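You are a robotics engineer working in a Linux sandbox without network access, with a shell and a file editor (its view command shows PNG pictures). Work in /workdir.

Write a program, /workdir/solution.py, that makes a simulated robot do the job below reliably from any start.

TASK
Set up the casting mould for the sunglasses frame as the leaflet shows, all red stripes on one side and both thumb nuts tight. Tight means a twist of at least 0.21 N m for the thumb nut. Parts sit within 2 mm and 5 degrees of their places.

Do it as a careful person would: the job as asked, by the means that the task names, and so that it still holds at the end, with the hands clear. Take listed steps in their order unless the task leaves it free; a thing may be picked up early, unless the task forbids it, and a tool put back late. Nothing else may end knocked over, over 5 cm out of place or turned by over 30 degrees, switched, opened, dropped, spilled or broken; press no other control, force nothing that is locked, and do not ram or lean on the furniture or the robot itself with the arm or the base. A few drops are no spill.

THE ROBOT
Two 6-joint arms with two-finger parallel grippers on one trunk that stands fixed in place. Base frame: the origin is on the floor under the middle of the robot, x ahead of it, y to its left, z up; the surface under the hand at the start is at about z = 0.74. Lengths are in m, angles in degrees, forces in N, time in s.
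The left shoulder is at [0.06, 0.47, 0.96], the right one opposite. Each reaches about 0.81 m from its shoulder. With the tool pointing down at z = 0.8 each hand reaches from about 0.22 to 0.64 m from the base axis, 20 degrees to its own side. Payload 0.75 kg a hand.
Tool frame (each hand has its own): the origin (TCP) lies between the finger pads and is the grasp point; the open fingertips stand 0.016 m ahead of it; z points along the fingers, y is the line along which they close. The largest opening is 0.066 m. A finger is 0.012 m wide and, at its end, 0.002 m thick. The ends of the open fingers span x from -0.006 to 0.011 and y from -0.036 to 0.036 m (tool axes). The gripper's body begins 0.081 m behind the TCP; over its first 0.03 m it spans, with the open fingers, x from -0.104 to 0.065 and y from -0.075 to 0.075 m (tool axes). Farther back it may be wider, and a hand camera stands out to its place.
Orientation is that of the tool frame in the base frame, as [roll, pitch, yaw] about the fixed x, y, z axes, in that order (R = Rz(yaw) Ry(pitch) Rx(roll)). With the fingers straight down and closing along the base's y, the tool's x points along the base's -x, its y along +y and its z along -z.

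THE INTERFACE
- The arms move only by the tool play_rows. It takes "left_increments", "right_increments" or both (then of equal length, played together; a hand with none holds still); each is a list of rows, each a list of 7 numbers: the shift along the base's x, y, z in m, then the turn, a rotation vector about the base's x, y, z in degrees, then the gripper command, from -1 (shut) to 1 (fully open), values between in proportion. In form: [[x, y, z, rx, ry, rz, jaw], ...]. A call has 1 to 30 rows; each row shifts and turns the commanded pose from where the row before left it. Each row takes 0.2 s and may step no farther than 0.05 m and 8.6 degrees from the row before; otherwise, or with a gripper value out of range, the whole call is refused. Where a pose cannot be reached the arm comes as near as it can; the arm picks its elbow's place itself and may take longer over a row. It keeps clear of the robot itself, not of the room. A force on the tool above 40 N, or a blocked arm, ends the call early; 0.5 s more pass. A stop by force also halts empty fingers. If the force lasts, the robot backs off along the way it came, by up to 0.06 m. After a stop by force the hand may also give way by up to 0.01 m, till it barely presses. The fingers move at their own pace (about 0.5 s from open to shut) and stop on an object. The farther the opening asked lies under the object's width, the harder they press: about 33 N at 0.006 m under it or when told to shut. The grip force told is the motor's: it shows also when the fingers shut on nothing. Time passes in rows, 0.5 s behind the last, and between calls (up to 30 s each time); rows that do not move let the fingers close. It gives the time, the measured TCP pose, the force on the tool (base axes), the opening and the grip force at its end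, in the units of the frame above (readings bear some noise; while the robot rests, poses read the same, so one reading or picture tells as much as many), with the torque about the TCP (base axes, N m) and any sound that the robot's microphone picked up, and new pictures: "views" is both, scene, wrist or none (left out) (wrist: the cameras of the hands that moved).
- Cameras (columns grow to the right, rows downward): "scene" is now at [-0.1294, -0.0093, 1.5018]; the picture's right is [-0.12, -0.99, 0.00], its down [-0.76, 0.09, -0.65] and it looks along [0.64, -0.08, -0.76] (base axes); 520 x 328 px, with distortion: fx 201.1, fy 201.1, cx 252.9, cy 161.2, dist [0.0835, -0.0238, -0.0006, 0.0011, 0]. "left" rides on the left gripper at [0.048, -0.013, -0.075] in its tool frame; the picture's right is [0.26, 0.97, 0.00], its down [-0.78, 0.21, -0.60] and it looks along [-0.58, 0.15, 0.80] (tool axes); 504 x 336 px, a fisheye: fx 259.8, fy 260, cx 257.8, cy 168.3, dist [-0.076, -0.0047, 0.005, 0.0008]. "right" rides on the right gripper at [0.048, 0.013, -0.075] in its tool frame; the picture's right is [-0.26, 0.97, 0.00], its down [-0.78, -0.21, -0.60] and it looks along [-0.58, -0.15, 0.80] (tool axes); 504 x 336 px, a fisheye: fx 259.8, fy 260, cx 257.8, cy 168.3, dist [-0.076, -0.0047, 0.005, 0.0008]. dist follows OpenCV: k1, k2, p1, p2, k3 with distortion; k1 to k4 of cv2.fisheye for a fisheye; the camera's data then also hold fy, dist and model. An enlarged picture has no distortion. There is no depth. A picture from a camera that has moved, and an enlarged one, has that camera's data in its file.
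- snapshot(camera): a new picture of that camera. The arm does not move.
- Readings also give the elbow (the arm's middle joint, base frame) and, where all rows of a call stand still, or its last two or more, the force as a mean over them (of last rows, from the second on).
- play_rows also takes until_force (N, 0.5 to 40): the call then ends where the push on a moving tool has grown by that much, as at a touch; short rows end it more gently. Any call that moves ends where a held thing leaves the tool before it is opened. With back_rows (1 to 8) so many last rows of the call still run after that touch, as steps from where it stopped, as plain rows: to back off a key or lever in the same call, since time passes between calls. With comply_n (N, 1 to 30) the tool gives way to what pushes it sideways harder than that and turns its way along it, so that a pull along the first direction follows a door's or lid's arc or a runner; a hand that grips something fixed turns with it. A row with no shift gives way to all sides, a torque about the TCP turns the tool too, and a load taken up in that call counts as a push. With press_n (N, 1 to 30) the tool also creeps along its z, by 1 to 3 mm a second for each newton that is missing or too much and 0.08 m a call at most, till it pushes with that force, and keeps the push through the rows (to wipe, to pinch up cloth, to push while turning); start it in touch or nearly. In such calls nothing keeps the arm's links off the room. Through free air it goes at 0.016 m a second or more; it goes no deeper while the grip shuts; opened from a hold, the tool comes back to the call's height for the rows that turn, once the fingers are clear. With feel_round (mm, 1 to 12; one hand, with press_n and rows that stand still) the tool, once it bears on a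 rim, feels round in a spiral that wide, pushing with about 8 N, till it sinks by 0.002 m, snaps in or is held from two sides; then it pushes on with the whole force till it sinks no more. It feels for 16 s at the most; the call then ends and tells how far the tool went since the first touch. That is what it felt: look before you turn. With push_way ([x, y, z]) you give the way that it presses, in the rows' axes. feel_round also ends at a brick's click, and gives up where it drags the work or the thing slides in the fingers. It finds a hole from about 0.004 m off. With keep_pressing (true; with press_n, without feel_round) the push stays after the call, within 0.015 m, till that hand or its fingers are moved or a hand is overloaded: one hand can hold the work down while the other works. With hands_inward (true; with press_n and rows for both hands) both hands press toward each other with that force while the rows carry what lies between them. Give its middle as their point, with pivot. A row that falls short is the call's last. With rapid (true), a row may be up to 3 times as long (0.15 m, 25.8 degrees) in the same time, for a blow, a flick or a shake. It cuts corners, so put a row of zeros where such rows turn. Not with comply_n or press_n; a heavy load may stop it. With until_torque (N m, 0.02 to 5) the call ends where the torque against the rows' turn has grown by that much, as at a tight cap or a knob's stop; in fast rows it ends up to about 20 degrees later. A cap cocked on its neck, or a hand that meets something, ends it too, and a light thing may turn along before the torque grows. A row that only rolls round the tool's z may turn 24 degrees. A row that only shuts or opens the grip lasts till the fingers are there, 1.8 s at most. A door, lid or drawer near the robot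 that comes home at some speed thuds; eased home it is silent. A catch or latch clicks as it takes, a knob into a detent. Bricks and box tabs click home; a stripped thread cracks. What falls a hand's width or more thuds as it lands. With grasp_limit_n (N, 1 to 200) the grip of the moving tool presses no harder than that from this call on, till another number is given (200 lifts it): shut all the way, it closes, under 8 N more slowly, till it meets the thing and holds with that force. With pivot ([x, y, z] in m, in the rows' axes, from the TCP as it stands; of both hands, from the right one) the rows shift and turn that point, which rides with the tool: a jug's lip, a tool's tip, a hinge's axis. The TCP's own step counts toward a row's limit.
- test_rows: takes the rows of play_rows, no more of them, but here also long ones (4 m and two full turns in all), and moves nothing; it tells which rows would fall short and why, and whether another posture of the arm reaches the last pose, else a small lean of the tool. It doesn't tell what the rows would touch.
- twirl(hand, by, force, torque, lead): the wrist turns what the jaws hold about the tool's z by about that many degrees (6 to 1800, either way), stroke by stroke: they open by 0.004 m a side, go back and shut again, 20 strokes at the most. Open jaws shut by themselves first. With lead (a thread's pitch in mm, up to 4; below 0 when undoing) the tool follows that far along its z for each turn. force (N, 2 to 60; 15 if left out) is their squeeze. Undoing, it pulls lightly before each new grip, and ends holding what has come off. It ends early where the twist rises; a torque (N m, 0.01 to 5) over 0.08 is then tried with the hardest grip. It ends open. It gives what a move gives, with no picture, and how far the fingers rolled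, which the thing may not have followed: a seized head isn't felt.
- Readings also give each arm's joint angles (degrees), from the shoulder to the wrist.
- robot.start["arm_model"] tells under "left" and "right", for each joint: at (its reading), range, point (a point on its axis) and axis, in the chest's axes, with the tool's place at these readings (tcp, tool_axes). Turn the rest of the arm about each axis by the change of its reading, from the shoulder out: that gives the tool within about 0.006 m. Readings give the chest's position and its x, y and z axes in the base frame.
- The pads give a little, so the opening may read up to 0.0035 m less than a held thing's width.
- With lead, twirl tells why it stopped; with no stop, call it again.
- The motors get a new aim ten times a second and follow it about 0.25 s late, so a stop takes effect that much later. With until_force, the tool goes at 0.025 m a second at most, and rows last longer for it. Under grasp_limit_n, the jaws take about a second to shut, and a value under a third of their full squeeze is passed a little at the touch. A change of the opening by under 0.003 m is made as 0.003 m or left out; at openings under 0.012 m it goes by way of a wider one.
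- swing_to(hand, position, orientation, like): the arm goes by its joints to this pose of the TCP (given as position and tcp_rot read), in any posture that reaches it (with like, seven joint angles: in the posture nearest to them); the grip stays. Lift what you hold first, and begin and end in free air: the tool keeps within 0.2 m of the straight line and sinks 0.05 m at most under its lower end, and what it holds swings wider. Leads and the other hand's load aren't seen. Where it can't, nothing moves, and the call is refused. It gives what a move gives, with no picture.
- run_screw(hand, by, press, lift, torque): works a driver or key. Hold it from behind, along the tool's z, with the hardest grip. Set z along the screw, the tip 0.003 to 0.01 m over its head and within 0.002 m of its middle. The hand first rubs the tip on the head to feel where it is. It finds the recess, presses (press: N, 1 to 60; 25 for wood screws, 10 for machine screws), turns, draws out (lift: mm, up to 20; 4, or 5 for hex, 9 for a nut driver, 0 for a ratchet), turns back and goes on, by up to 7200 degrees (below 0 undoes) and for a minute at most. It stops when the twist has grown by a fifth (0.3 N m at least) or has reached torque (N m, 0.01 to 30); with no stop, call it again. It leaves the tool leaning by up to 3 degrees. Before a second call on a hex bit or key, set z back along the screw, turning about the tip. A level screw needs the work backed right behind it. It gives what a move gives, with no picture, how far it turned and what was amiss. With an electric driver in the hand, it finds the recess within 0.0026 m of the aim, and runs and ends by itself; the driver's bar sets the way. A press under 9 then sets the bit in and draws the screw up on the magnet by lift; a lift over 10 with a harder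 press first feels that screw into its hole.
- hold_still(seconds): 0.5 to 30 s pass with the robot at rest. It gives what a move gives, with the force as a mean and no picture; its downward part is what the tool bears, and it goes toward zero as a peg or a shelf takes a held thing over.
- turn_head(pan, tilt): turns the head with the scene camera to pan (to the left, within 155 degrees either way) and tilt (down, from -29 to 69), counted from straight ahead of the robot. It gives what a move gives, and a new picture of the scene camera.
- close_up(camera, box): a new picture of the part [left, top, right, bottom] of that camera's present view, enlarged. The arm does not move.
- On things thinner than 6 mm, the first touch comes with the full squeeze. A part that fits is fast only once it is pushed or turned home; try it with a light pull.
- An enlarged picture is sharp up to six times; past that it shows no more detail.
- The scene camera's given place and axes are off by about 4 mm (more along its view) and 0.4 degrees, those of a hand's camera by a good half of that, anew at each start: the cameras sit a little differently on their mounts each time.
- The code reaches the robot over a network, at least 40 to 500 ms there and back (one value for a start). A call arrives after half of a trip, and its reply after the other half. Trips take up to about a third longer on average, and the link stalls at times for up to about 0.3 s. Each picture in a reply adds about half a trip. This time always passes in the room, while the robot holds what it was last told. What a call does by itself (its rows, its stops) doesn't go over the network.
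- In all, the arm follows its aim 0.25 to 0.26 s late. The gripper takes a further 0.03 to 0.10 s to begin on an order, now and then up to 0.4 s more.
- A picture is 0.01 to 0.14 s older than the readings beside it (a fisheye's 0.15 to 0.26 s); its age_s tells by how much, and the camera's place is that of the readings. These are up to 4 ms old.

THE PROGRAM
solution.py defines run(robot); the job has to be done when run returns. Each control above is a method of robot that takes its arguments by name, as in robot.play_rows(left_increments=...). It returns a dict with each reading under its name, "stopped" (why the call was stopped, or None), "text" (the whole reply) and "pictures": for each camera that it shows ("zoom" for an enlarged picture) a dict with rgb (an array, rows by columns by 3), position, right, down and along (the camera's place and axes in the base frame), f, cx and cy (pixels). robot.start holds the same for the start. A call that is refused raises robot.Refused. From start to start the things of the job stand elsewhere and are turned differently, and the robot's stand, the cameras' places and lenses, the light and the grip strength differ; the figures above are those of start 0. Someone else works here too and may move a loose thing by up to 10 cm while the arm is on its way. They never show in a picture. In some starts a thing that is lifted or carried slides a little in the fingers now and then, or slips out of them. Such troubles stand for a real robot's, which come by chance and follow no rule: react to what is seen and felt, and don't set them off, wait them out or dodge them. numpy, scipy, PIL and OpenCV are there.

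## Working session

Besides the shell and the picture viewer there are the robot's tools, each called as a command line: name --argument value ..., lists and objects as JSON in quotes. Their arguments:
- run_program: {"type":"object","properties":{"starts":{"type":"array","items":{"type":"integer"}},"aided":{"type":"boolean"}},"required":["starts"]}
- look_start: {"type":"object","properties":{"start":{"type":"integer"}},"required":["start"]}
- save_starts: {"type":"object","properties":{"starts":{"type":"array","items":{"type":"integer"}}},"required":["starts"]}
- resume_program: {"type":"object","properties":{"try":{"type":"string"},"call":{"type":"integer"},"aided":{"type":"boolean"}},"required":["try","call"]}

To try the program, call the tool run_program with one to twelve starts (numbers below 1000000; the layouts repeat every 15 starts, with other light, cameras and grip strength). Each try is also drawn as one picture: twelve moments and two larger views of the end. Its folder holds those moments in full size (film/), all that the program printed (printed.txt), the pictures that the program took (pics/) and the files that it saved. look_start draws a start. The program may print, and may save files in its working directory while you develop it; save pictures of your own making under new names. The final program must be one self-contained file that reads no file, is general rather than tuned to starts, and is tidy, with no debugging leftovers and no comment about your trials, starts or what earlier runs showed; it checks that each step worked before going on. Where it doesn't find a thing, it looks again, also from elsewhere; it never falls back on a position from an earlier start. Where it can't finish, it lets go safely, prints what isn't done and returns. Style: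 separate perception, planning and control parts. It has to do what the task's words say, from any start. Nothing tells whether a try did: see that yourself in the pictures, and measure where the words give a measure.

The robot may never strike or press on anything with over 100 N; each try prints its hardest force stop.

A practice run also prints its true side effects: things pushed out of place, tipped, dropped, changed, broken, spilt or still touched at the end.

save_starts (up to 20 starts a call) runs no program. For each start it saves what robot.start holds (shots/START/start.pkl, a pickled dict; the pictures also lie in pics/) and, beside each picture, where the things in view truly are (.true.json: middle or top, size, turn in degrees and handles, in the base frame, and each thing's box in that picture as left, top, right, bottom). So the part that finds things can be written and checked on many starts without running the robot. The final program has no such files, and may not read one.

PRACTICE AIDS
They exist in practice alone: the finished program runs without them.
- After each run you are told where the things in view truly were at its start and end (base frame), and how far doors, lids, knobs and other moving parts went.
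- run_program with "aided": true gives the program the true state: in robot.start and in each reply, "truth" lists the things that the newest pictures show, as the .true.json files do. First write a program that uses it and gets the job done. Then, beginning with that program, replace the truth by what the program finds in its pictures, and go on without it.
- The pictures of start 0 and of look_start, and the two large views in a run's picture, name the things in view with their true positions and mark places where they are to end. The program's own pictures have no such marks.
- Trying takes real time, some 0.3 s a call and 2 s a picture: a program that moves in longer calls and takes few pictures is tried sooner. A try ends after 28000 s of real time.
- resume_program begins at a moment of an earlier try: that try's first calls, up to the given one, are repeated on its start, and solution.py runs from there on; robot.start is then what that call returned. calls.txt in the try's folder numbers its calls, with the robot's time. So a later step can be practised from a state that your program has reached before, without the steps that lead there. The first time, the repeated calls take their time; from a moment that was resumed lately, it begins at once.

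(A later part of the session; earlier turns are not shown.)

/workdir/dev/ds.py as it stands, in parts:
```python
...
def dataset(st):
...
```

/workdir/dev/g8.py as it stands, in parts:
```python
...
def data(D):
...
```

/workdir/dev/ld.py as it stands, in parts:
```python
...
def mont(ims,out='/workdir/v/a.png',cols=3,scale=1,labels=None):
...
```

```bash
cd /workdir && cat src/f_plan.py src/g_control.py src/h_place.py
```

```text
# ======================================================================================
# Planning
# ======================================================================================

def clearance(bodies, obstacles, limit):
    """The least distance between the bodies and the obstacles or the table, up to the limit."""
    if obstacles:
        middles = np.array([apply(pose, solid.middle) for solid, pose in obstacles])
        radii = np.array([solid.radius for solid, _ in obstacles])
    for solid, pose in bodies:
        corners = apply(pose, solid.corners)
        limit = min(limit, corners[:, 2].min() - TABLE)
        near = np.linalg.norm(middles - apply(pose, solid.middle), axis=1) - radii - solid.radius < limit if obstacles else ()
        for (other, place), close in zip(obstacles, near):
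            if close and limit > 0:
                there = apply(inverse(place), corners)
                apart = np.maximum(there.min(0) - other.boxes[:, 1], other.boxes[:, 0] - there.max(0)).max(1).min()
                if apart < limit:
                    limit = other.distance(there, limit)
                    limit = solid.distance(apply(inverse(pose) @ place, other.cloud), limit)
    return limit


def arm_bodies(model, q, width):
    points, _, tool = model.chain(q + model.errors[:6])
    along = unit(points[2] - points[3])
    across = unit(np.cross(UP, along))
    return hand_bodies(tool, width, PALM) + [(FOREARM, frame(np.c_[across, np.cross(along, across), along], points[3]))]


class Grip:
    """The tool's pose in a part's frame, the point of the tool that pinches, and the part's width there."""

    def __init__(self, pose, point, width, cost=0.0):
        self.pose, self.point, self.width, self.cost = pose, point, width, cost

    def opening(self, spare):
        return np.clip(self.width + 2 * spare, 12.5 * MM, OPEN)


@functools.cache
def grips_of(kind):
    """Each pinch, pitched all round the line along which the fingers close, with their middle or a corner."""
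    grips = []
    pitches = np.r_[-180:-60:10, -60:61:5, 70:180:10] * DEG
    for (rank, (place, bearing, width)), pitch, roll, swapped, along in itertools.product(
            enumerate(kind.pinches), pitches, kind.rolls, (0, 1)[:1 + (len(kind.turns) == 1)], (0, -2.5, 2.5)[:3 - 2 * kind.large]):
        axes = rot_z(bearing * DEG - np.pi / 2 + np.pi * swapped) @ rot_x(roll * DEG) @ rot_y(np.pi + pitch)
        point = PINCH + [along * MM, 0, 0]
        grips.append(Grip(frame(axes, np.array(place) * MM - axes @ point), point, width * MM,
                          0.08 * rank + 0.1 * abs(along) + 0.06 * abs(roll) + 0.2 * np.sin(pitch) ** 2))
    return grips


def strain(model, poses):
    """How awkward tool poses are for an arm; without end where it can't take them."""
    q = model.joints_for(poses)
    leeway = model.leeway(q)
    cost = (np.maximum(1 - leeway / (np.array([10, 10, 25, 40, 20, 25]) * DEG), 0) ** 2).sum(-1) + (q[..., 3] / 2) ** 2
    cost += 0.6 * (1 + poses[..., 2, 2]) + 3 * poses[..., 2, 1] ** 2
    return np.where(leeway.min(-1) > 0, cost, np.inf)


def way_in(tool):
    """The steepest way up between the fingers."""
    return unit(UP - tool[2, 1] * tool[:3, 1])


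class Station:
    """Every way in which either hand can hold a part at one place, each with its cost. Room is checked on demand.

    The hand comes from `lift` above the place, and need not go lower than `slip` above it.
    """

    def __init__(self, models, kind, grips, pose, obstacles, lift=40 * MM, slip=0.0, spare=3 * MM):
        self.models, self.grips, self.poses, self.obstacles = models, grips, pose @ kind.alike, obstacles
        self.lift, self.slip, self.spare, self.checked = lift, slip, spare, set()
        holds = np.array([grip.pose for grip in grips])
        upward = np.einsum("ai,gij->gaj", self.poses[:, 2], holds)
        usable = (upward[..., 2] < -0.45) & (np.abs(upward[..., 1]) < 0.55)
        usable[usable] = (upward[usable] @ np.c_[PALM.corners, np.ones(len(PALM.corners))].T).min(1) > TABLE + 2 * MM
        grip, turn = np.nonzero(usable)
        tools = self.poses[turn] @ holds[grip]
        self.costs = np.full((len(models), *usable.shape), np.inf, np.float32)
        for costs, model in zip(self.costs, models):
            costs[usable] = 0.7 * strain(model, tools) + 0.3 * strain(model, raised(tools, lift))

    def is_sound(self, arm, grip):
        """Whether the cheapest hold with this arm and grip is known to have room; if not, it is looked into."""
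        index = arm, grip, self.costs[arm, grip].argmin()
        if index in self.checked:
            return True
        model, tool, room = self.models[arm], self.poses[index[2]] @ self.grips[grip].pose, 3 * MM
        for height in (self.slip, 0.2 * self.lift, 0.5 * self.lift, self.lift):
            if room > 0:
                q = model.joints_for(shifted(tool, height * way_in(tool)))
                room = clearance(arm_bodies(model, q, self.grips[grip].opening(self.spare)), self.obstacles, room)
        self.costs[index] += np.inf if room < 0.3 * MM else 0.8 * (1 - room / (3 * MM)) ** 2
        self.checked.add(index)
        return False

    def pose_for(self, arm, grip):
        return self.poses[self.costs[arm, grip].argmin()]


class InHand(Station):
    """A part that one hand already holds, by the first of the grips."""

    def __init__(self, arm, grips):
        self.poses, self.costs = np.eye(4)[None], np.full((2, len(grips), 1), np.inf, np.float32)
        self.costs[arm, 0] = 0

    def is_sound(self, arm, grip):
        return True


class Move:
    """A part's way from one place to the next in one grip."""

    def __init__(self, side, grip, start, end, final, cost):
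        self.side, self.grip, self.start, self.end, self.final, self.cost = side, grip, start, end, final, cost


def cheapest_path(costs):
    """The cheapest way from the first stop to the second, with its cost."""
    total, before = dijkstra(np.where(np.isfinite(costs), costs, 0), indices=0, return_predecessors=True)
    path = [1]
    while np.isfinite(total[1]) and path[0] != 0:
        path.insert(0, before[path[0]])
    return path, total[1]


def first_move(stations, grips):
    """The first move on the cheapest way from the first station to the second, by way of the others."""
    extra = np.tile([grip.cost + 0.6 for grip in grips], 2).astype(np.float32)
    holds = np.array([station.costs.min(2).ravel() for station in stations])
    legs = np.array([(holds + (hold + extra)).min(1) for hold in holds])
    while True:
        path, cost = cheapest_path(legs)
        if not np.isfinite(cost):
            return None
        choices = [divmod((holds[a] + holds[b] + extra).argmin(), len(grips)) for a, b in zip(path, path[1:])]
        doubtful = next((stop for leg, choice in enumerate(choices) for stop in path[leg:leg + 2]
                         if not stations[stop].is_sound(*choice)), None)
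        if doubtful is None:
            arm, grip = choices[0]
            return Move(SIDES[arm], grips[grip], *(stations[stop].pose_for(arm, grip) for stop in path[:2]), len(path) == 2, cost)
        holds[doubtful] = stations[doubtful].costs.min(2).ravel()
        legs[doubtful] = legs[:, doubtful] = (holds + (holds[doubtful] + extra)).min(1)


class Passage:
    """Finds free ways for an arm and for what it carries."""

    ROOM = 18 * MM

    def __init__(self, model, width, carried, obstacles):
        self.model, self.width, self.carried, self.obstacles = model, width, carried, obstacles

    def room(self, q, limit=ROOM):
        bodies = [(solid, self.model.true_pose(q) @ held) for solid, held in self.carried]
        return clearance(arm_bodies(self.model, q, self.width) + bodies, self.obstacles, limit)

    def rise(self, pose):
        """How far the tool has to rise from here to be in the open."""
        best, most = 0.0, -np.inf
        for height in np.arange(0, 0.101, 0.01):
            q = self.model.joints_for(raised(pose, height))
            room = self.room(q, 12 * MM)
            if self.model.leeway(q)[2] > -8 * DEG and room > most + 1 * MM:
                best, most = height, room
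            if most >= 11 * MM:
                break
        return best

    def route(self, start, goal):
        """Joint angles to pass through."""
        ends = [(self.model.forward(q)[:3, 3], 0.8 * self.room(q)) for q in (start, goal)]

        def is_free(q):
            place = self.model.forward(q)[:3, 3]
            needed = min(self.ROOM, *(room + 0.15 * np.linalg.norm(place - end) for end, room in ends))
            return needed <= 0 or self.room(q, needed) >= needed

        backs = np.array([(-3, 1, 2), (-7, 3, 4), (-13, 6, 7), (-20, 12, 8), (-30, 22, 8), (-40, 40, 0)]) * DEG
        stops = np.array([start, goal] + [q + [0, shoulder, elbow, 0, wrist, 0] for shoulder, elbow, wrist in backs
                                          for q in (start, goal, (start + goal) / 2)])
        stops[2:] = np.clip(stops[2:], self.model.LOW, self.model.HIGH)
        lengths = np.abs(stops[:, None] - stops) @ [0.7, 0.7, 0.4, 0.25, 0.25, 0.15]
        costs, known = lengths + 0.05, set()
        while True:
            path, cost = cheapest_path(costs)
            if not np.isfinite(cost):
                raise Trouble("there is no free way for the %s arm" % self.model.side)
            leg = next((leg for leg in zip(path, path[1:]) if leg not in known), None)
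            if leg is None:
                return stops[path[1:]]
            known.add(leg)
            if not all(map(is_free, np.linspace(*stops[list(leg[::-1])], int(lengths[leg] / 0.02) + 3))):
                costs[leg] = np.inf


def viewpoint(model, target, distance, obstacles, chance):
    """A random safe pose of the tool from which its camera has the target in clear view."""
    heading = np.arctan2(*(target - model.shoulder)[1::-1])
    ray = np.array([-0.36, 0.1 if model.side == "left" else -0.1, 0.93])
    for _ in range(400):
        turn, lean, spin = chance.uniform([-50, -20, -100], [50, 40, 100]) * DEG
        axes = tool_axes(heading + turn, lean, spin)
        pose = frame(axes, target - axes @ (model.mount[:3, 3] + ray * distance))
        q = model.joints_for(pose)
        bodies = arm_bodies(model, q, OPEN)
        if (model.leeway(q).min() > 6 * DEG and abs(q[3]) < 100 * DEG and clearance(bodies, obstacles, 0.04) >= 0.04
                and clearance(bodies, [], 0.1) >= 0.1):
            return pose
    return None


# ======================================================================================
# Control
# ======================================================================================

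class Hand:
    """Moves one arm to true poses, making up for the sag and friction of its joints.

    A joint sticks until its aim leads it by a certain play, which grows with the load that it bears.
    """

    SAG = np.array([0, 0.18, 0.1, 0.3, 0.3, 0]) * DEG
    PLAY = np.array([0.12, 0.55, 0.36, 0.1, 0.11, 0.15]) * DEG
    PLAY_BY_LOAD = np.array([0, 0.065, 0, 0, 0, 0]) * DEG

    def __init__(self, robot, model):
        self.robot, self.model, self.side = robot, model, model.side
        self.jaw = OPEN
        self.read(robot.start)
        self.command = raised(model.forward(self.q), 7 * MM)

    @property
    def pose(self):
        return self.model.true_pose(self.q)

    def read(self, reply):
        axes = Rotation.from_euler("xyz", reply[self.side + "_tcp_rot"], degrees=True).as_matrix()
        self.q = self.model.backward(frame(axes, reply[self.side + "_position"]))
        self.width = reply[self.side + "_width"]
        self.force = np.array(reply[self.side + "_contact_force"])
        self.torque = np.array(reply[self.side + "_ft_torque"])

    def band(self, q):
        """The aim at which the joints rest here without friction, and their play to either side of it."""
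        load = self.model.load(q)
        return q - self.SAG * load, self.PLAY + self.PLAY_BY_LOAD * np.abs(load)

    def play(self, commands, rest=0, **options):
        """Runs through commanded poses, a row each, and tells why it was stopped, if it was."""
        rows, jaw = [], 2 * self.jaw / OPEN - 1
        for command in commands:
            shift = command[:3, 3] - self.command[:3, 3]
            turn = rotation_vector(command[:3, :3] @ self.command[:3, :3].T) / DEG
            parts = int(max(np.linalg.norm(shift) / 0.049, np.linalg.norm(turn) / 8.5)) + 1
            rows += [[*(shift / parts), *(turn / parts), jaw]] * parts
            self.command = command
        rows += [[0.0] * 6 + [jaw]] * rest
        for first in range(0, len(rows), 30):
            reply = self.robot.play_rows(**{self.side + "_increments": rows[first:first + 30]}, **options)
            self.read(reply)
            if reply["stopped"]:
                self.command = self.model.forward(self.q)
                return reply["stopped"]
        return None

    def follow(self, path, rest=0, free=True):
        """Runs through joint angles, a row each. Where a joint turns back, its play is taken up first."""
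        start = last = self.q
        middle, play = self.band(last)
        lead = (self.model.backward(self.command) - middle) / play
        gentle = np.abs(np.diff([start, *path], axis=0)).max() < 2 * DEG
        aims = []
        for q in path:
            moving = np.abs(q - last) > 0.002 * DEG
            wanted = np.where(moving, np.sign(q - last), lead)
            if gentle and (np.abs(wanted - lead) * play).max() > 0.5 * DEG:
                aims += [middle + play * (lead + (wanted - lead) * share) for share in (0.55, 0.9)]
            last, lead = q, wanted
            middle, play = self.band(q)
            aims.append(middle + play * lead)
        stopped = self.play([self.model.forward(aim) for aim in aims], rest)
        if free and not stopped:
            self.learn(aims[-1], lead, self.q - start)
        return stopped

    def learn(self, aim, lead, moved):
        """Corrects the belief about the commanded pose by where the joints came to rest in free air."""
        middle, play = self.band(self.q)
        slid = (np.abs(lead) == 1) & (moved * lead > 0.04 * DEG)
        aim = np.where(slid, (aim + middle + play * lead) / 2, np.clip(aim, middle - play, middle + play))
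        self.command = self.model.forward(aim)

    def sweep(self, *goals, rest=0):
        """Goes by the joints through these joint angles."""
        path = [self.q]
        for goal in goals:
            ends = [self.model.forward(q)[:3, 3] for q in (path[-1], goal)]
            count = int(max(np.abs(goal - path[-1]).max() / (7 * DEG), np.linalg.norm(ends[1] - ends[0]) / 0.035)) + 2
            shares = np.linspace(0, 1, count + 1)[1:]
            path += list(path[-1] + np.outer((shares + (1 - np.cos(np.pi * shares)) / 2) / 2, goal - path[-1]))
        return self.follow(path[1:], rest)

    def glide(self, goal, step=5 * MM, rest=0, free=True):
        """Goes on a straight line to a true pose."""
        return self.follow(self.model.joints_for(np.array(between(self.pose, goal, step))), rest, free)

    def error(self, goal, point):
        """How far a point that rides with the tool is from where it should be, and how far the tool is turned."""
        return np.r_[apply(self.pose, point) - apply(goal, point), rotation_vector(self.pose[:3, :3] @ goal[:3, :3].T)]

    def nudge(self, goal, point, tolerance, rest=1, free=True):
        """A short, slow move that leaves to the wrist what the heavy joints would have to turn back for."""
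        exact = self.model.joints_for(goal)
        points, axes, _ = self.model.chain(exact + self.model.errors[:6])
        jacobian = np.r_[np.cross(axes, apply(goal, point) - points).T, axes.T] / tolerance[:, None]
        middle, play = self.band(self.q)
        lead = np.clip((self.model.backward(self.command) - middle) / play, -1, 1)
        options = []
        for held in itertools.product((False, True), repeat=3):
            held = np.r_[held, [False] * 3]
            off = np.where(held, self.q - exact, 0)
            off[~held] = np.linalg.lstsq(jacobian[:, ~held], -jacobian @ off, rcond=None)[0]
            slack = np.where(held, 0, 0.15 + np.abs(np.sign(exact + off - self.q) - lead) / 2)
            options.append((np.sum((jacobian @ off) ** 2) + slack[:3] @ [1, 4, 0.5], exact + off))
        target = min(options, key=lambda option: option[0])[1]
        count = int(np.linalg.norm(self.error(goal, point)[:3]) / (1.5 * MM)) + 1
        return self.follow(np.linspace(self.q, target, count + 1)[1:], rest, free)

    def set_jaw(self, width, rest=1, **options):
        self.jaw = float(np.clip(width, 0, OPEN))
        return self.play([], rest, **options)


# ======================================================================================
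# The job
# ======================================================================================

class Workplace:
    """The robot, what is known of the room, and the looks and free moves that find it out."""

    def __init__(self, robot):
        self.robot = robot
        self.models = {side: ArmModel(side, robot.start) for side in SIDES}
        self.hands = {side: Hand(robot, self.models[side]) for side in SIDES}
        self.calibration = Calibration(self.models)
        self.cameras = Cameras(robot, self.hands, self.calibration)
        self.chance = np.random.default_rng(1)
        self.table = self.bolster = None
        self.boards, self.uprights, self.loose, self.mould = [], [], [], []

    def obstacles(self, *without):
        return [thing.body for thing in self.boards + self.uprights + self.loose + self.mould if thing not in without]

    def other_arm(self, hand):
        other = self.hands[SIDES[hand.side == SIDES[0]]]
        return arm_bodies(other.model, other.q, other.width)

    def travel(self, hand, pose, thing=None, held=None, rest=0):
        passage = Passage(hand.model, hand.width if thing else max(hand.jaw, hand.width), [(thing.solid, held)] if thing else [],
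                          self.obstacles(thing) + self.other_arm(hand))
        up, down = passage.rise(hand.pose), passage.rise(pose)
        if up:
            hand.glide(raised(hand.pose, up))
        hand.sweep(*passage.route(hand.q, hand.model.joints_for(raised(pose, down))), rest=0 if down else rest)
        if down:
            hand.glide(pose, rest=rest)

    def park(self, hand):
        pose = frame(tool_axes(0, 0, 0), (0.25, 0.42 if hand.side == "left" else -0.46, 1.05))
        if np.abs(hand.error(pose, PINCH)).max() > 0.05:
            self.travel(hand, pose)

    def find_furniture(self):
        """Finds the bolster, the boards, the plates, the wall and the leaflet with the head's camera."""
        for tilt in (44, 36, 52):
            self.robot.turn_head(pan=0, tilt=tilt)
            self.table = TableMap(self.cameras.wide("scene"))
            bolsters = self.table.rectangles("grey", 14 * MM, (0.248, 0.09))
            boards = self.table.rectangles("wood", 12 * MM, (0.25, 0.25), 2)
            if bolsters and len(boards) == 2:
                break
        else:
            raise Trouble("the bolster plate and the two boards are not to be seen")
        self.bolster = Thing(bolster_shape(), bolsters[0])
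        self.mould = [self.bolster]
        self.boards = [Thing(board_shape(), pose) for pose in sorted(boards, key=lambda pose: pose[1, 3])]
        self.uprights = self.table.uprights(self.bolster.pose, self.boards + self.mould)
        for kind in (CAVITY, COVER, BAR):
            for pose in self.table.rectangles(kind.colour, BLOCKS + kind.height, np.ptp(kind.solid.corners, axis=0)[:2]):
                self.loose.append(Thing(kind.solid, raised(pose, BLOCKS), kind))
        pictures = []
        for thing in self.loose + self.mould + self.boards:
            pictures.append(self.cameras.close("scene", apply(thing.pose, thing.solid.corners)))
            lay_flat(pictures[-1:], thing, self.obstacles(thing), self.table.tint)
        return pictures[-3:]

    def look_round(self, hand, targets):
        """Shows each target to the hand's camera from a side of its own."""
        for target in targets:
            pose = viewpoint(hand.model, target, self.chance.uniform(0.19, 0.24), self.obstacles() + self.other_arm(hand), self.chance)
            if pose is not None:
                self.travel(hand, pose, rest=4)
                yield target

    def survey(self):
        """Finds the furniture, the errors of arms and cameras, and gives pictures of the parts."""
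        for side in SIDES[::-1]:
            self.park(self.hands[side])
        wide = self.find_furniture()
        fixed, close = self.mould + self.boards, []
        for picture in wide:
            self.calibration.sight(picture, fixed, self.loose, 0.2 * DEG)
        middle, right, left = (thing.pose[:3, 3] + 15 * MM * UP for thing in fixed)
        ring = [(1, 1), (1, 0), (1, -1), (0, -1), (-1, -1), (-1, 0), (-1, 1), (0, 1), (0, 0)]
        tours = {"left": [left + (0, -0.08, 0), left, left + (0.03, -0.06, 0), left + (-0.04, -0.1, 0)]
                 + [middle + (0, y, 0) for y in (0.1, 0.06, 0.02, 0.08)],
                 "right": [middle + (0, y, 0) for y in (-0.12, -0.04, 0.02, -0.08)] + [right + (0.115 * x, 0.115 * y, 0) for x, y in ring]}
        for side, tour in tours.items():
            hand, mounts = self.hands[side], []
            for target in self.look_round(hand, tour):
                wide.append(self.cameras.wide(side))
                mounts.append(self.calibration.find_mount(wide[-1], hand.width))
                hand.model.seen_mount = frame(hand.model.given_mount[:3, :3], np.median(mounts, axis=0))
                self.calibration.sight(wide[-1], fixed, self.loose, (2.5 if len(mounts) < 4 else 1) * DEG)
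                self.calibration.solve()
                if side == "right":
                    close.append(self.cameras.close(side, target, border=112))
            self.park(hand)
        self.calibration.sightings = []
        for picture in wide:
            self.calibration.sight(picture, fixed, self.loose, 0.2 * DEG)
        self.calibration.solve()
        return wide, close
```

```bash
cd /workdir && cat dev/old_job.py dev/rec.py dev/ds.py dev/ld.py exp/common.py exp/data.py build.py
```

```text
# ======================================================================================
# The job
# ======================================================================================

ROUGH = np.r_[0.3 * MM, 0.3 * MM, 0.8 * MM, 0.7 * DEG, 0.7 * DEG, 0.4 * DEG]
FINE = np.r_[0.15 * MM, 0.15 * MM, 0.6 * MM, 0.6 * DEG, 0.6 * DEG, 0.1 * DEG]


class Job:
    def __init__(self, robot):
        self.robot = robot
        self.models = {side: ArmModel(side, robot.start) for side in SIDES}
        self.hands = {side: Hand(robot, self.models[side]) for side in SIDES}
        self.calibration = Calibration(self.models)
        self.cameras = Cameras(robot, self.hands, self.calibration)
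        self.bolster, self.fixed, self.loose, self.mould = None, [], [], []

    def obstacles(self, *without):
        return [thing.body for thing in self.fixed + self.loose + self.mould if thing not in without]

    def travel(self, hand, pose, thing=None, held=None, rest=0):
        other = self.hands["left" if hand.side == "right" else "right"]
        obstacles = self.obstacles(thing) + arm_bodies(other.model, other.q, other.width)
        stops = route(hand.model, hand.q, hand.model.joints_for(pose), hand.jaw if thing is None else hand.width,
                      [(thing.solid, held)] if thing else [], obstacles)
        if stops is None:
            raise Trouble("there is no free way for the %s arm" % hand.side)
        hand.sweep(*stops, rest=rest)

    def park(self, hand):
        self.travel(hand, frame(tool_axes(0, 0, 0), (0.27, 0.42 if hand.side == "left" else -0.44, 1.03)))

    def plan(self, thing, seat):
        kind, obstacles = thing.kind, self.obstacles(thing)
        takes = {side: Holds(model, kind, thing.pose @ kind.alike, obstacles, 40 * MM, 3 * MM) for side, model in self.models.items()}
        puts = {side: Holds(model, kind, seat @ kind.turns, obstacles, kind.entry + 20 * MM, 1.5 * MM) for side, model in self.models.items()}
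        best = min((Move(takes[side], puts[side]) for side in SIDES), key=lambda move: move.cost)
        cost, best.final = best.cost, True
        if cost < 2.5:
            return best
        for yaw in np.arange(0, 360, 360 if kind.round else 15) * DEG:
            spot = flat_frame(min(self.bolster.pose[0, 3] - 0.15, 0.41), 0, TABLE, yaw)
            spots = {side: Holds(model, kind, spot @ kind.turns, obstacles, 40 * MM, 3 * MM) for side, model in self.models.items()}
            first = min((Move(takes[side], spots[side]) for side in SIDES), key=lambda move: move.cost)
            second = min((Move(spots[side], puts[side]) for side in SIDES), key=lambda move: move.cost)
            if first.cost + second.cost + 0.5 < cost:
                cost, best, first.final = first.cost + second.cost + 0.5, first, False
        if not np.isfinite(cost):
            raise Trouble("no hand can bring the %s to its place" % kind.name)
        return best

    def look_at(self, hand, thing, pose, wide=False):
        pictures = [self.cameras.wide(hand.side)] if wide else []
        return pictures + [self.cameras.close(hand.side, apply(pose, thing.solid.corners))]

    def take(self, hand, thing, move):
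        thing.pose = move.start
        hand.jaw = OPEN
        self.travel(hand, raised(thing.pose @ move.grip.pose, 45 * MM))
        hand.glide(raised(thing.pose @ move.grip.pose, 35 * MM), rest=4)
        pictures = self.look_at(hand, thing, thing.pose, wide=thing.solid.radius > 0.05)
        match = align(pictures, [thing.body], frame(None, thing.middle), np.r_[2 * MM, 2 * MM, 0.5 * MM, 0.4 * DEG, 0.4 * DEG, 2 * DEG],
                      (24, 14, 8, 5, 3), self.obstacles(thing))
        thing.pose = match.motion @ thing.pose
        goal = thing.pose @ move.grip.pose
        hand.jaw = opening_for(move.grip, 4 * MM)
        for height in (22, 13, 6, 2.5, 0):
            hand.nudge(raised(goal, height * MM), PINCH, ROUGH)
        if hand.error(goal, PINCH)[2] > 0.7 * MM:
            hand.nudge(goal, PINCH, ROUGH)
        hand.set_jaw(0, rest=3)
        if abs(hand.width - move.grip.width) > 4 * MM:
            raise Trouble("the fingers missed the %s" % thing.kind.name)
        held = inverse(hand.pose) @ thing.pose
        held = shifted(held, [0, -apply(held, apply(move.grip.pose, PINCH))[1], 0])
        hand.glide(raised(hand.pose, 40 * MM), 3 * MM, rest=3)
        return self.check_hold(hand, thing, held)

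    def check_hold(self, hand, thing, held, pictures=None):
        pictures = pictures or self.look_at(hand, thing, hand.pose @ held, wide=thing.solid.radius > 0.05)
        tool = hand.model.true_pose(pictures[-1].joints)
        match = align(pictures, [(thing.solid, tool @ held)], tool @ frame(None, PINCH),
                      np.r_[1 * MM, 0.4 * MM, 0.7 * MM, 1.5 * DEG, 3 * DEG, 1.5 * DEG], (24, 14, 8, 5, 3), self.obstacles(thing))
        return inverse(tool) @ match.motion @ tool @ held

    def put_down(self, hand, thing, held, move):
        self.travel(hand, raised(move.end @ inverse(held), 35 * MM), thing, held)
        for height in (20, 10, 5, 2, 0, -1.5):
            hand.nudge(raised(move.end, height * MM) @ inverse(held), held[:3, 3], ROUGH, free=height > 0)
        thing.pose = move.end
        self.let_go(hand, 4 * MM)

    def let_go(self, hand, spare, height=45 * MM):
        hand.set_jaw(hand.width + 2 * spare + 1 * MM, rest=3)
        hand.glide(raised(hand.pose, height), 3 * MM)

    def insert(self, hand, thing, held, move, receiver):
        kind, seat, tip = thing.kind, move.end, held[:3, 3]
        self.travel(hand, raised(seat @ inverse(held), kind.entry + 22 * MM), thing, held)
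        hand.nudge(raised(seat, kind.entry + 14 * MM) @ inverse(held), tip, ROUGH)
        hand.nudge(raised(seat, kind.entry + 9 * MM) @ inverse(held), tip, ROUGH, rest=4)
        pictures = self.look_at(hand, thing, hand.pose @ held, wide=True)
        held = self.check_hold(hand, thing, held, pictures)
        tip = held[:3, 3]
        match = align(pictures, [receiver.body], frame(None, raised(seat, kind.entry)[:3, 3]), np.r_[[1.5 * MM] * 2, 1 * MM, [0.3 * DEG] * 3],
                      (12, 8, 5, 3), self.obstacles(thing, receiver) + [(thing.solid, hand.pose @ held)])
        seat = match.motion @ seat
        self.descend(hand, kind, held, seat)
        thing.pose = move.end
        self.let_go(hand, 1.5 * MM, kind.entry + 25 * MM)

    def descend(self, hand, kind, held, seat):
        tip, entry = held[:3, 3], kind.entry / MM
        for height in (5.5, 3.2, 1.7):
            hand.nudge(raised(seat, (entry + height) * MM) @ inverse(held), tip, FINE)
        for height in [entry, entry - 1.5, entry - 3, *np.arange(entry - 5, 0.9, -3), 0, -2]:
            hand.nudge(raised(seat, height * MM) @ inverse(held), tip, FINE, free=False)
import pickle,time,traceback,numpy as np,cv2,os
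def packed(r):
    r=dict(r);r.pop('truth',None)
    if r.get('pictures'): r['pictures']={k:{**p,'rgb':cv2.imencode('.jpg',p['rgb'],[1,96,cv2.IMWRITE_JPEG_SAMPLING_FACTOR,cv2.IMWRITE_JPEG_SAMPLING_FACTOR_444])[1]} for k,p in r['pictures'].items()}
    return r
class Rec:
    """records every call of the robot"""
    def __init__(s,robot):
        s._r=robot;s.start=robot.start;s.Refused=robot.Refused;s.tag='';s.t0=time.time();s.notes=open('notes.txt','w',buffering=1);s.now=robot.start.get('time',0)
        s.f=open('log.pk','wb');s.n=0;s.last=dict(name='start',tag='',r=packed(robot.start));s.truth=robot.start.get('truth');s.all_truth={}
    def note(s,*a): print('[%d|%.0f|%.0f|%.0f]'%(s.n,s.now,time.time()-s.t0,time.process_time()),*a,file=s.notes)
    def mark(s,**kw): s.last.update(kw)
    def show(s,name,im): cv2.imwrite('dbg_%04d_%s.jpg'%(s.n,name),im[...,::-1],[1,88])
    def flush(s): pickle.dump(s.last,s.f);s.f.flush()
    def __getattr__(s,name):
        def f(**kw):
            r=getattr(s._r,name)(**kw);s.now=r.get('time',s.now);s.flush();s.n+=1;s.truth=r.get('truth') or s.truth
            for t in r.get('truth') or (): s.all_truth[t['name'],tuple(t['centre'])]=t
            s.last=dict(name=name,tag=s.tag,kw=kw,r=packed(r),wall=time.time()-s.t0)
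            if r.get('stopped'): s.note('STOPPED',name,r['stopped'])
            snd=[l for l in r['text'].split('\n') if 'sound' in l or 'heard' in l]
            if snd: s.note('SOUND',snd)
            return r
        return f
def guarded(robot,body):
    np.set_printoptions(precision=2,suppress=True,linewidth=200);cv2.setNumThreads(1)
    r=Rec(robot);r.note(os.getcwd())
    try: body(r)
    except BaseException: r.note(traceback.format_exc())
    finally: r.note('end');r.flush()
from ld import *; from lib import *
import pickle,glob
def dataset(st):
    D=pickle.load(open(sorted(glob.glob(f'/workdir/runs/01[3-5]_start{st}/data.pk'))[-1],'rb'))
    S=pickle.load(open(f'/workdir/shots/{st}/start.pkl','rb'));M={h:ArmModel(h,S) for h in SIDES}
    for h in SIDES: M[h].errors,M[h].seen_mount=D['errors'][h]
    def pic(d):
        data={**d['data'],'rgb':cv2.imdecode(d['data']['rgb'],1)};c=d['camera']
        bl=hand_bodies(M[c].true_pose(d['joints']),.066) if c!='scene' else [b for h in SIDES for b in arm_bodies(M[h],D['q'][h],.066)]
        P=Picture(data,d['pose'],bl);P.camera,P.joints=c,d['joints'];return P
    D['wide']=[pic(d) for d in D['wide']];D['close']=[pic(d) for d in D['close']];D['table']=pic(D['table']);D['models']=M
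    T=[]
    for t in list(D['truth'].values())[::-1]:
        if not any(u['name']==t['name'] and np.linalg.norm(np.subtract(u['centre'],t['centre']))<.006 for u in T): T.append(t)
    D['truth']=T
    return D
import pickle,glob,cv2,numpy as np
from PIL import Image
np.set_printoptions(precision=3,suppress=True,linewidth=200)
def load(run,start=None):
    return pickle.load(open(sorted(glob.glob(f'/workdir/runs/{run:03d}_start{"*" if start is None else start}/log.pkl'))[0],'rb'))
def pics(L):
    return [(e.get('tag',''),k,p,e) for e in L for k,p in e['r'].get('pictures',{}).items()]
def mont(ims,out='/workdir/v/a.png',cols=3,scale=1,labels=None):
    w=max(i.shape[1] for i in ims);h=max(i.shape[0] for i in ims);rows=(len(ims)+cols-1)//cols
    M=np.zeros((h*rows,w*cols,3),np.uint8)
    for k,i in enumerate(ims):
        i=np.ascontiguousarray(i).copy()
        if i.ndim==2: i=np.dstack([i]*3)
        if labels: cv2.putText(i,str(labels[k]),(4,14),0,.45,(255,0,255),1)
        M[(k//cols)*h:(k//cols)*h+i.shape[0],(k%cols)*w:(k%cols)*w+i.shape[1]]=i
    if scale!=1: M=cv2.resize(M,None,fx=scale,fy=scale,interpolation=cv2.INTER_AREA if scale<1 else cv2.INTER_CUBIC)
    Image.fromarray(M).save(out)
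def plot(series,W=520,Hh=300,title=''):
    im=np.full((Hh,W,3),255,np.uint8);X=np.concatenate([s[0] for s in series]);Y=np.concatenate([s[1] for s in series])
    x0,x1,y0,y1=X.min(),X.max()+1e-9,Y.min(),Y.max()+1e-9
    cols=[(220,0,0),(0,140,0),(0,0,220),(200,120,0),(160,0,160),(0,150,150)]
    for k,(x,y) in enumerate(series):
        p=np.c_[10+(np.array(x)-x0)/(x1-x0)*(W-20),Hh-10-(np.array(y)-y0)/(y1-y0)*(Hh-35)].astype(np.int32)
        cv2.polylines(im,[p],False,cols[k%6],1)
        for a in p: cv2.circle(im,tuple(map(int,a)),1,cols[k%6],-1)
    cv2.putText(im,'%s x %.3g..%.3g y %.3g..%.3g'%(title,x0,x1,y0,y1),(4,14),0,.42,(0,0,0));return im
def load(run,start=None):
    d=sorted(glob.glob(f'/workdir/runs/{run:03d}_start{"*" if start is None else start}'))[0]
    if glob.glob(d+'/log.pkl'): return pickle.load(open(d+'/log.pkl','rb'))
    f=open(d+'/log.pk','rb');L=[]
    while True:
        try: L.append(pickle.load(f))
        except EOFError: break
    class Pic(dict):
        def __getitem__(s,k): return cv2.imdecode(dict.__getitem__(s,k),1) if k=='rgb' else dict.__getitem__(s,k)
    for e in L:
        for k in e['r'].get('pictures',{}): e['r']['pictures'][k]=Pic(e['r']['pictures'][k])
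    return L
import sys,pickle; sys.path.insert(0,'/workdir/dev')
from rec import guarded
def over(P,bodies,others=()):
    im=P.data['rgb'].copy();_,uv,_=P.edge_points(bodies,others)
    for u,v in uv: im[int(round(v)),int(round(u))]=(255,0,255)
    return im
def run(robot): guarded(robot,body)
def body(r):
    W=Workplace(r);C=W.calibration
    tr=[];get=r.__getattr__
    wide,close=W.survey()
    c=W.boards[0].pose[:3,3];W.hands['right'].play([],3)
    scene=[W.cameras.close('scene',c+np.array([[x,y,0],[x,y+.21,0],[x+.19,y,.05],[x+.19,y+.21,.05]])) for x in(-.19,0) for y in(-.21,0)]
    for h in SIDES:
        r.note(h,W.models[h].errors[:6]/DEG,W.models[h].errors[6:9]/MM,np.array([np.linalg.norm(C.misfit(s)) for s in C.sightings if s.camera==h]).round(1))
    r.note('scene',C.head_errors/MM,[round(np.linalg.norm(C.misfit(s)),1) for s in C.sightings if s.camera=='scene'])
    r.note([(t.pose[:3,3].round(4),round(yaw_of(t.pose)/DEG,1)) for t in W.mould+W.boards+W.loose])
    from rec import packed
    pk=lambda P:dict(data=packed({'pictures':{'a':P.data}})['pictures']['a'],camera=P.camera,joints=P.joints,pose=C.camera_pose(P.camera,P.joints),widths={h:W.hands[h].width for h in SIDES})
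    pickle.dump(dict(wide=[pk(P) for P in wide],close=[pk(P) for P in close+scene],table=pk(W.table.picture),bolster=W.bolster.pose,boards=[b.pose for b in W.boards],plates=[b.pose for b in W.loose],
      errors={h:(W.models[h].errors,W.models[h].seen_mount) for h in SIDES},head=C.head_errors,truth=r.all_truth,q={h:W.hands[h].q for h in SIDES}),open('data.pk','wb'))
import glob,sys
src=''.join(open(f).read() for f in sorted(glob.glob('/workdir/src/[a-z]_*.py')))
open('/workdir/dev/lib.py','w').write(src)
if len(sys.argv)>1:
    open('/workdir/solution.py','w').write(src+('' if sys.argv[1]=='final' else '\n\n'+open('/workdir/exp/common.py').read()+open(sys.argv[1]).read()))
```

```bash
cd /workdir/dev && cat > d1.py <<'E'
from ds import *
import sys
D=dataset(int(sys.argv[1]))
for t in D['truth']: print({k:t[k] for k in t if k!='box'})
ims=[cv2.resize(P.data['rgb'],(400,400 if P.camera!='scene' else 252),interpolation=cv2.INTER_AREA) for P in D['close']]
mont(ims,cols=5)
E
python3 d1.py 6
```

```text
{'name': 'bolster plate', 'centre': [0.479, -0.095, 0.775], 'size': [0.248, 0.09, 0.07], 'yaw': -90.0, 'tilt': 0, 'foot_top_z': [0.74, 0.81]}
{'name': 'left mould parts board', 'centre': [0.446, 0.212, 0.749], 'size': [0.25, 0.25, 0.019], 'yaw': -66.0, 'tilt': 0, 'foot_top_z': [0.74, 0.759]}
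{'name': 'core pin', 'centre': [0.583, -0.437, 0.754], 'size': [0.008, 0.008, 0.028], 'yaw': 138.0, 'tilt': 0, 'foot_top_z': [0.74, 0.768]}
{'name': 'guide pin', 'centre': [0.505, -0.509, 0.751], 'size': [0.006, 0.006, 0.022], 'yaw': -34.0, 'tilt': 0, 'foot_top_z': [0.74, 0.762]}
{'name': 'guide pin', 'centre': [0.471, -0.242, 0.751], 'size': [0.006, 0.006, 0.022], 'yaw': -177.0, 'tilt': 0, 'foot_top_z': [0.74, 0.762]}
{'name': 'thumb nut', 'centre': [0.584, -0.476, 0.752], 'size': [0.028, 0.028, 0.015], 'yaw': 109.0, 'tilt': 49, 'foot_top_z': [0.733, 0.771]}
{'name': 'thumb nut', 'centre': [0.416, -0.478, 0.759], 'size': [0.028, 0.028, 0.015], 'yaw': 26.0, 'tilt': 0, 'foot_top_z': [0.752, 0.767]}
{'name': 'pouring funnel', 'centre': [0.605, -0.349, 0.752], 'size': [0.034, 0.034, 0.045], 'yaw': 95.0, 'tilt': 70, 'foot_top_z': [0.726, 0.778]}
{'name': 'vent riser', 'centre': [0.537, -0.453, 0.767], 'size': [0.012, 0.012, 0.045], 'yaw': -90.0, 'tilt': 0, 'foot_top_z': [0.745, 0.79]}
{'name': 'thick washer', 'centre': [0.471, -0.339, 0.761], 'size': [0.02, 0.02, 0.005], 'yaw': -90.0, 'tilt': 0, 'foot_top_z': [0.759, 0.764]}
{'name': 'core pin', 'centre': [0.326, -0.506, 0.751], 'size': [0.008, 0.008, 0.028], 'yaw': 135.0, 'tilt': 48, 'foot_top_z': [0.738, 0.765]}
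{'name': 'hinge insert', 'centre': [0.315, -0.353, 0.751], 'size': [0.006, 0.01, 0.022], 'yaw': 174.0, 'tilt': 0, 'foot_top_z': [0.74, 0.762]}
{'name': 'vent riser', 'centre': [0.508, -0.23, 0.754], 'size': [0.012, 0.012, 0.045], 'yaw': -162.0, 'tilt': 59, 'foot_top_z': [0.735, 0.773]}
{'name': 'thick washer', 'centre': [0.471, -0.283, 0.761], 'size': [0.02, 0.02, 0.005], 'yaw': -90.0, 'tilt': 0, 'foot_top_z': [0.759, 0.764]}
{'name': 'hinge insert', 'centre': [0.414, -0.273, 0.756], 'size': [0.006, 0.01, 0.022], 'yaw': -90.0, 'tilt': 0, 'foot_top_z': [0.745, 0.767]}
{'name': 'nose core', 'centre': [0.55, -0.42, 0.763], 'size': [0.017, 0.02, 0.022], 'yaw': 111.0, 'tilt': 0, 'foot_top_z': [0.752, 0.774]}
{'name': 'yellow lens core', 'centre': [0.352, -0.266, 0.763], 'size': [0.05, 0.038, 0.022], 'yaw': -141.0, 'tilt': 0, 'foot_top_z': [0.752, 0.774]}
{'name': 'blue lens core', 'centre': [0.378, -0.372, 0.763], 'size': [0.05, 0.038, 0.022], 'yaw': -143.0, 'tilt': 0, 'foot_top_z': [0.752, 0.774]}
{'name': 'clamp bar', 'centre': [0.53, 0.249, 0.763], 'size': [0.22, 0.018, 0.008], 'yaw': -66.0, 'tilt': 0, 'foot_top_z': [0.759, 0.767]}
{'name': 'cover plate', 'centre': [0.457, 0.217, 0.765], 'size': [0.224, 0.06, 0.012], 'yaw': -66.0, 'tilt': 0, 'foot_top_z': [0.759, 0.771]}
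{'name': 'cavity plate', 'centre': [0.369, 0.177, 0.766], 'size': [0.224, 0.06, 0.014], 'yaw': -66.0, 'tilt': 0, 'foot_top_z': [0.759, 0.773]}
```

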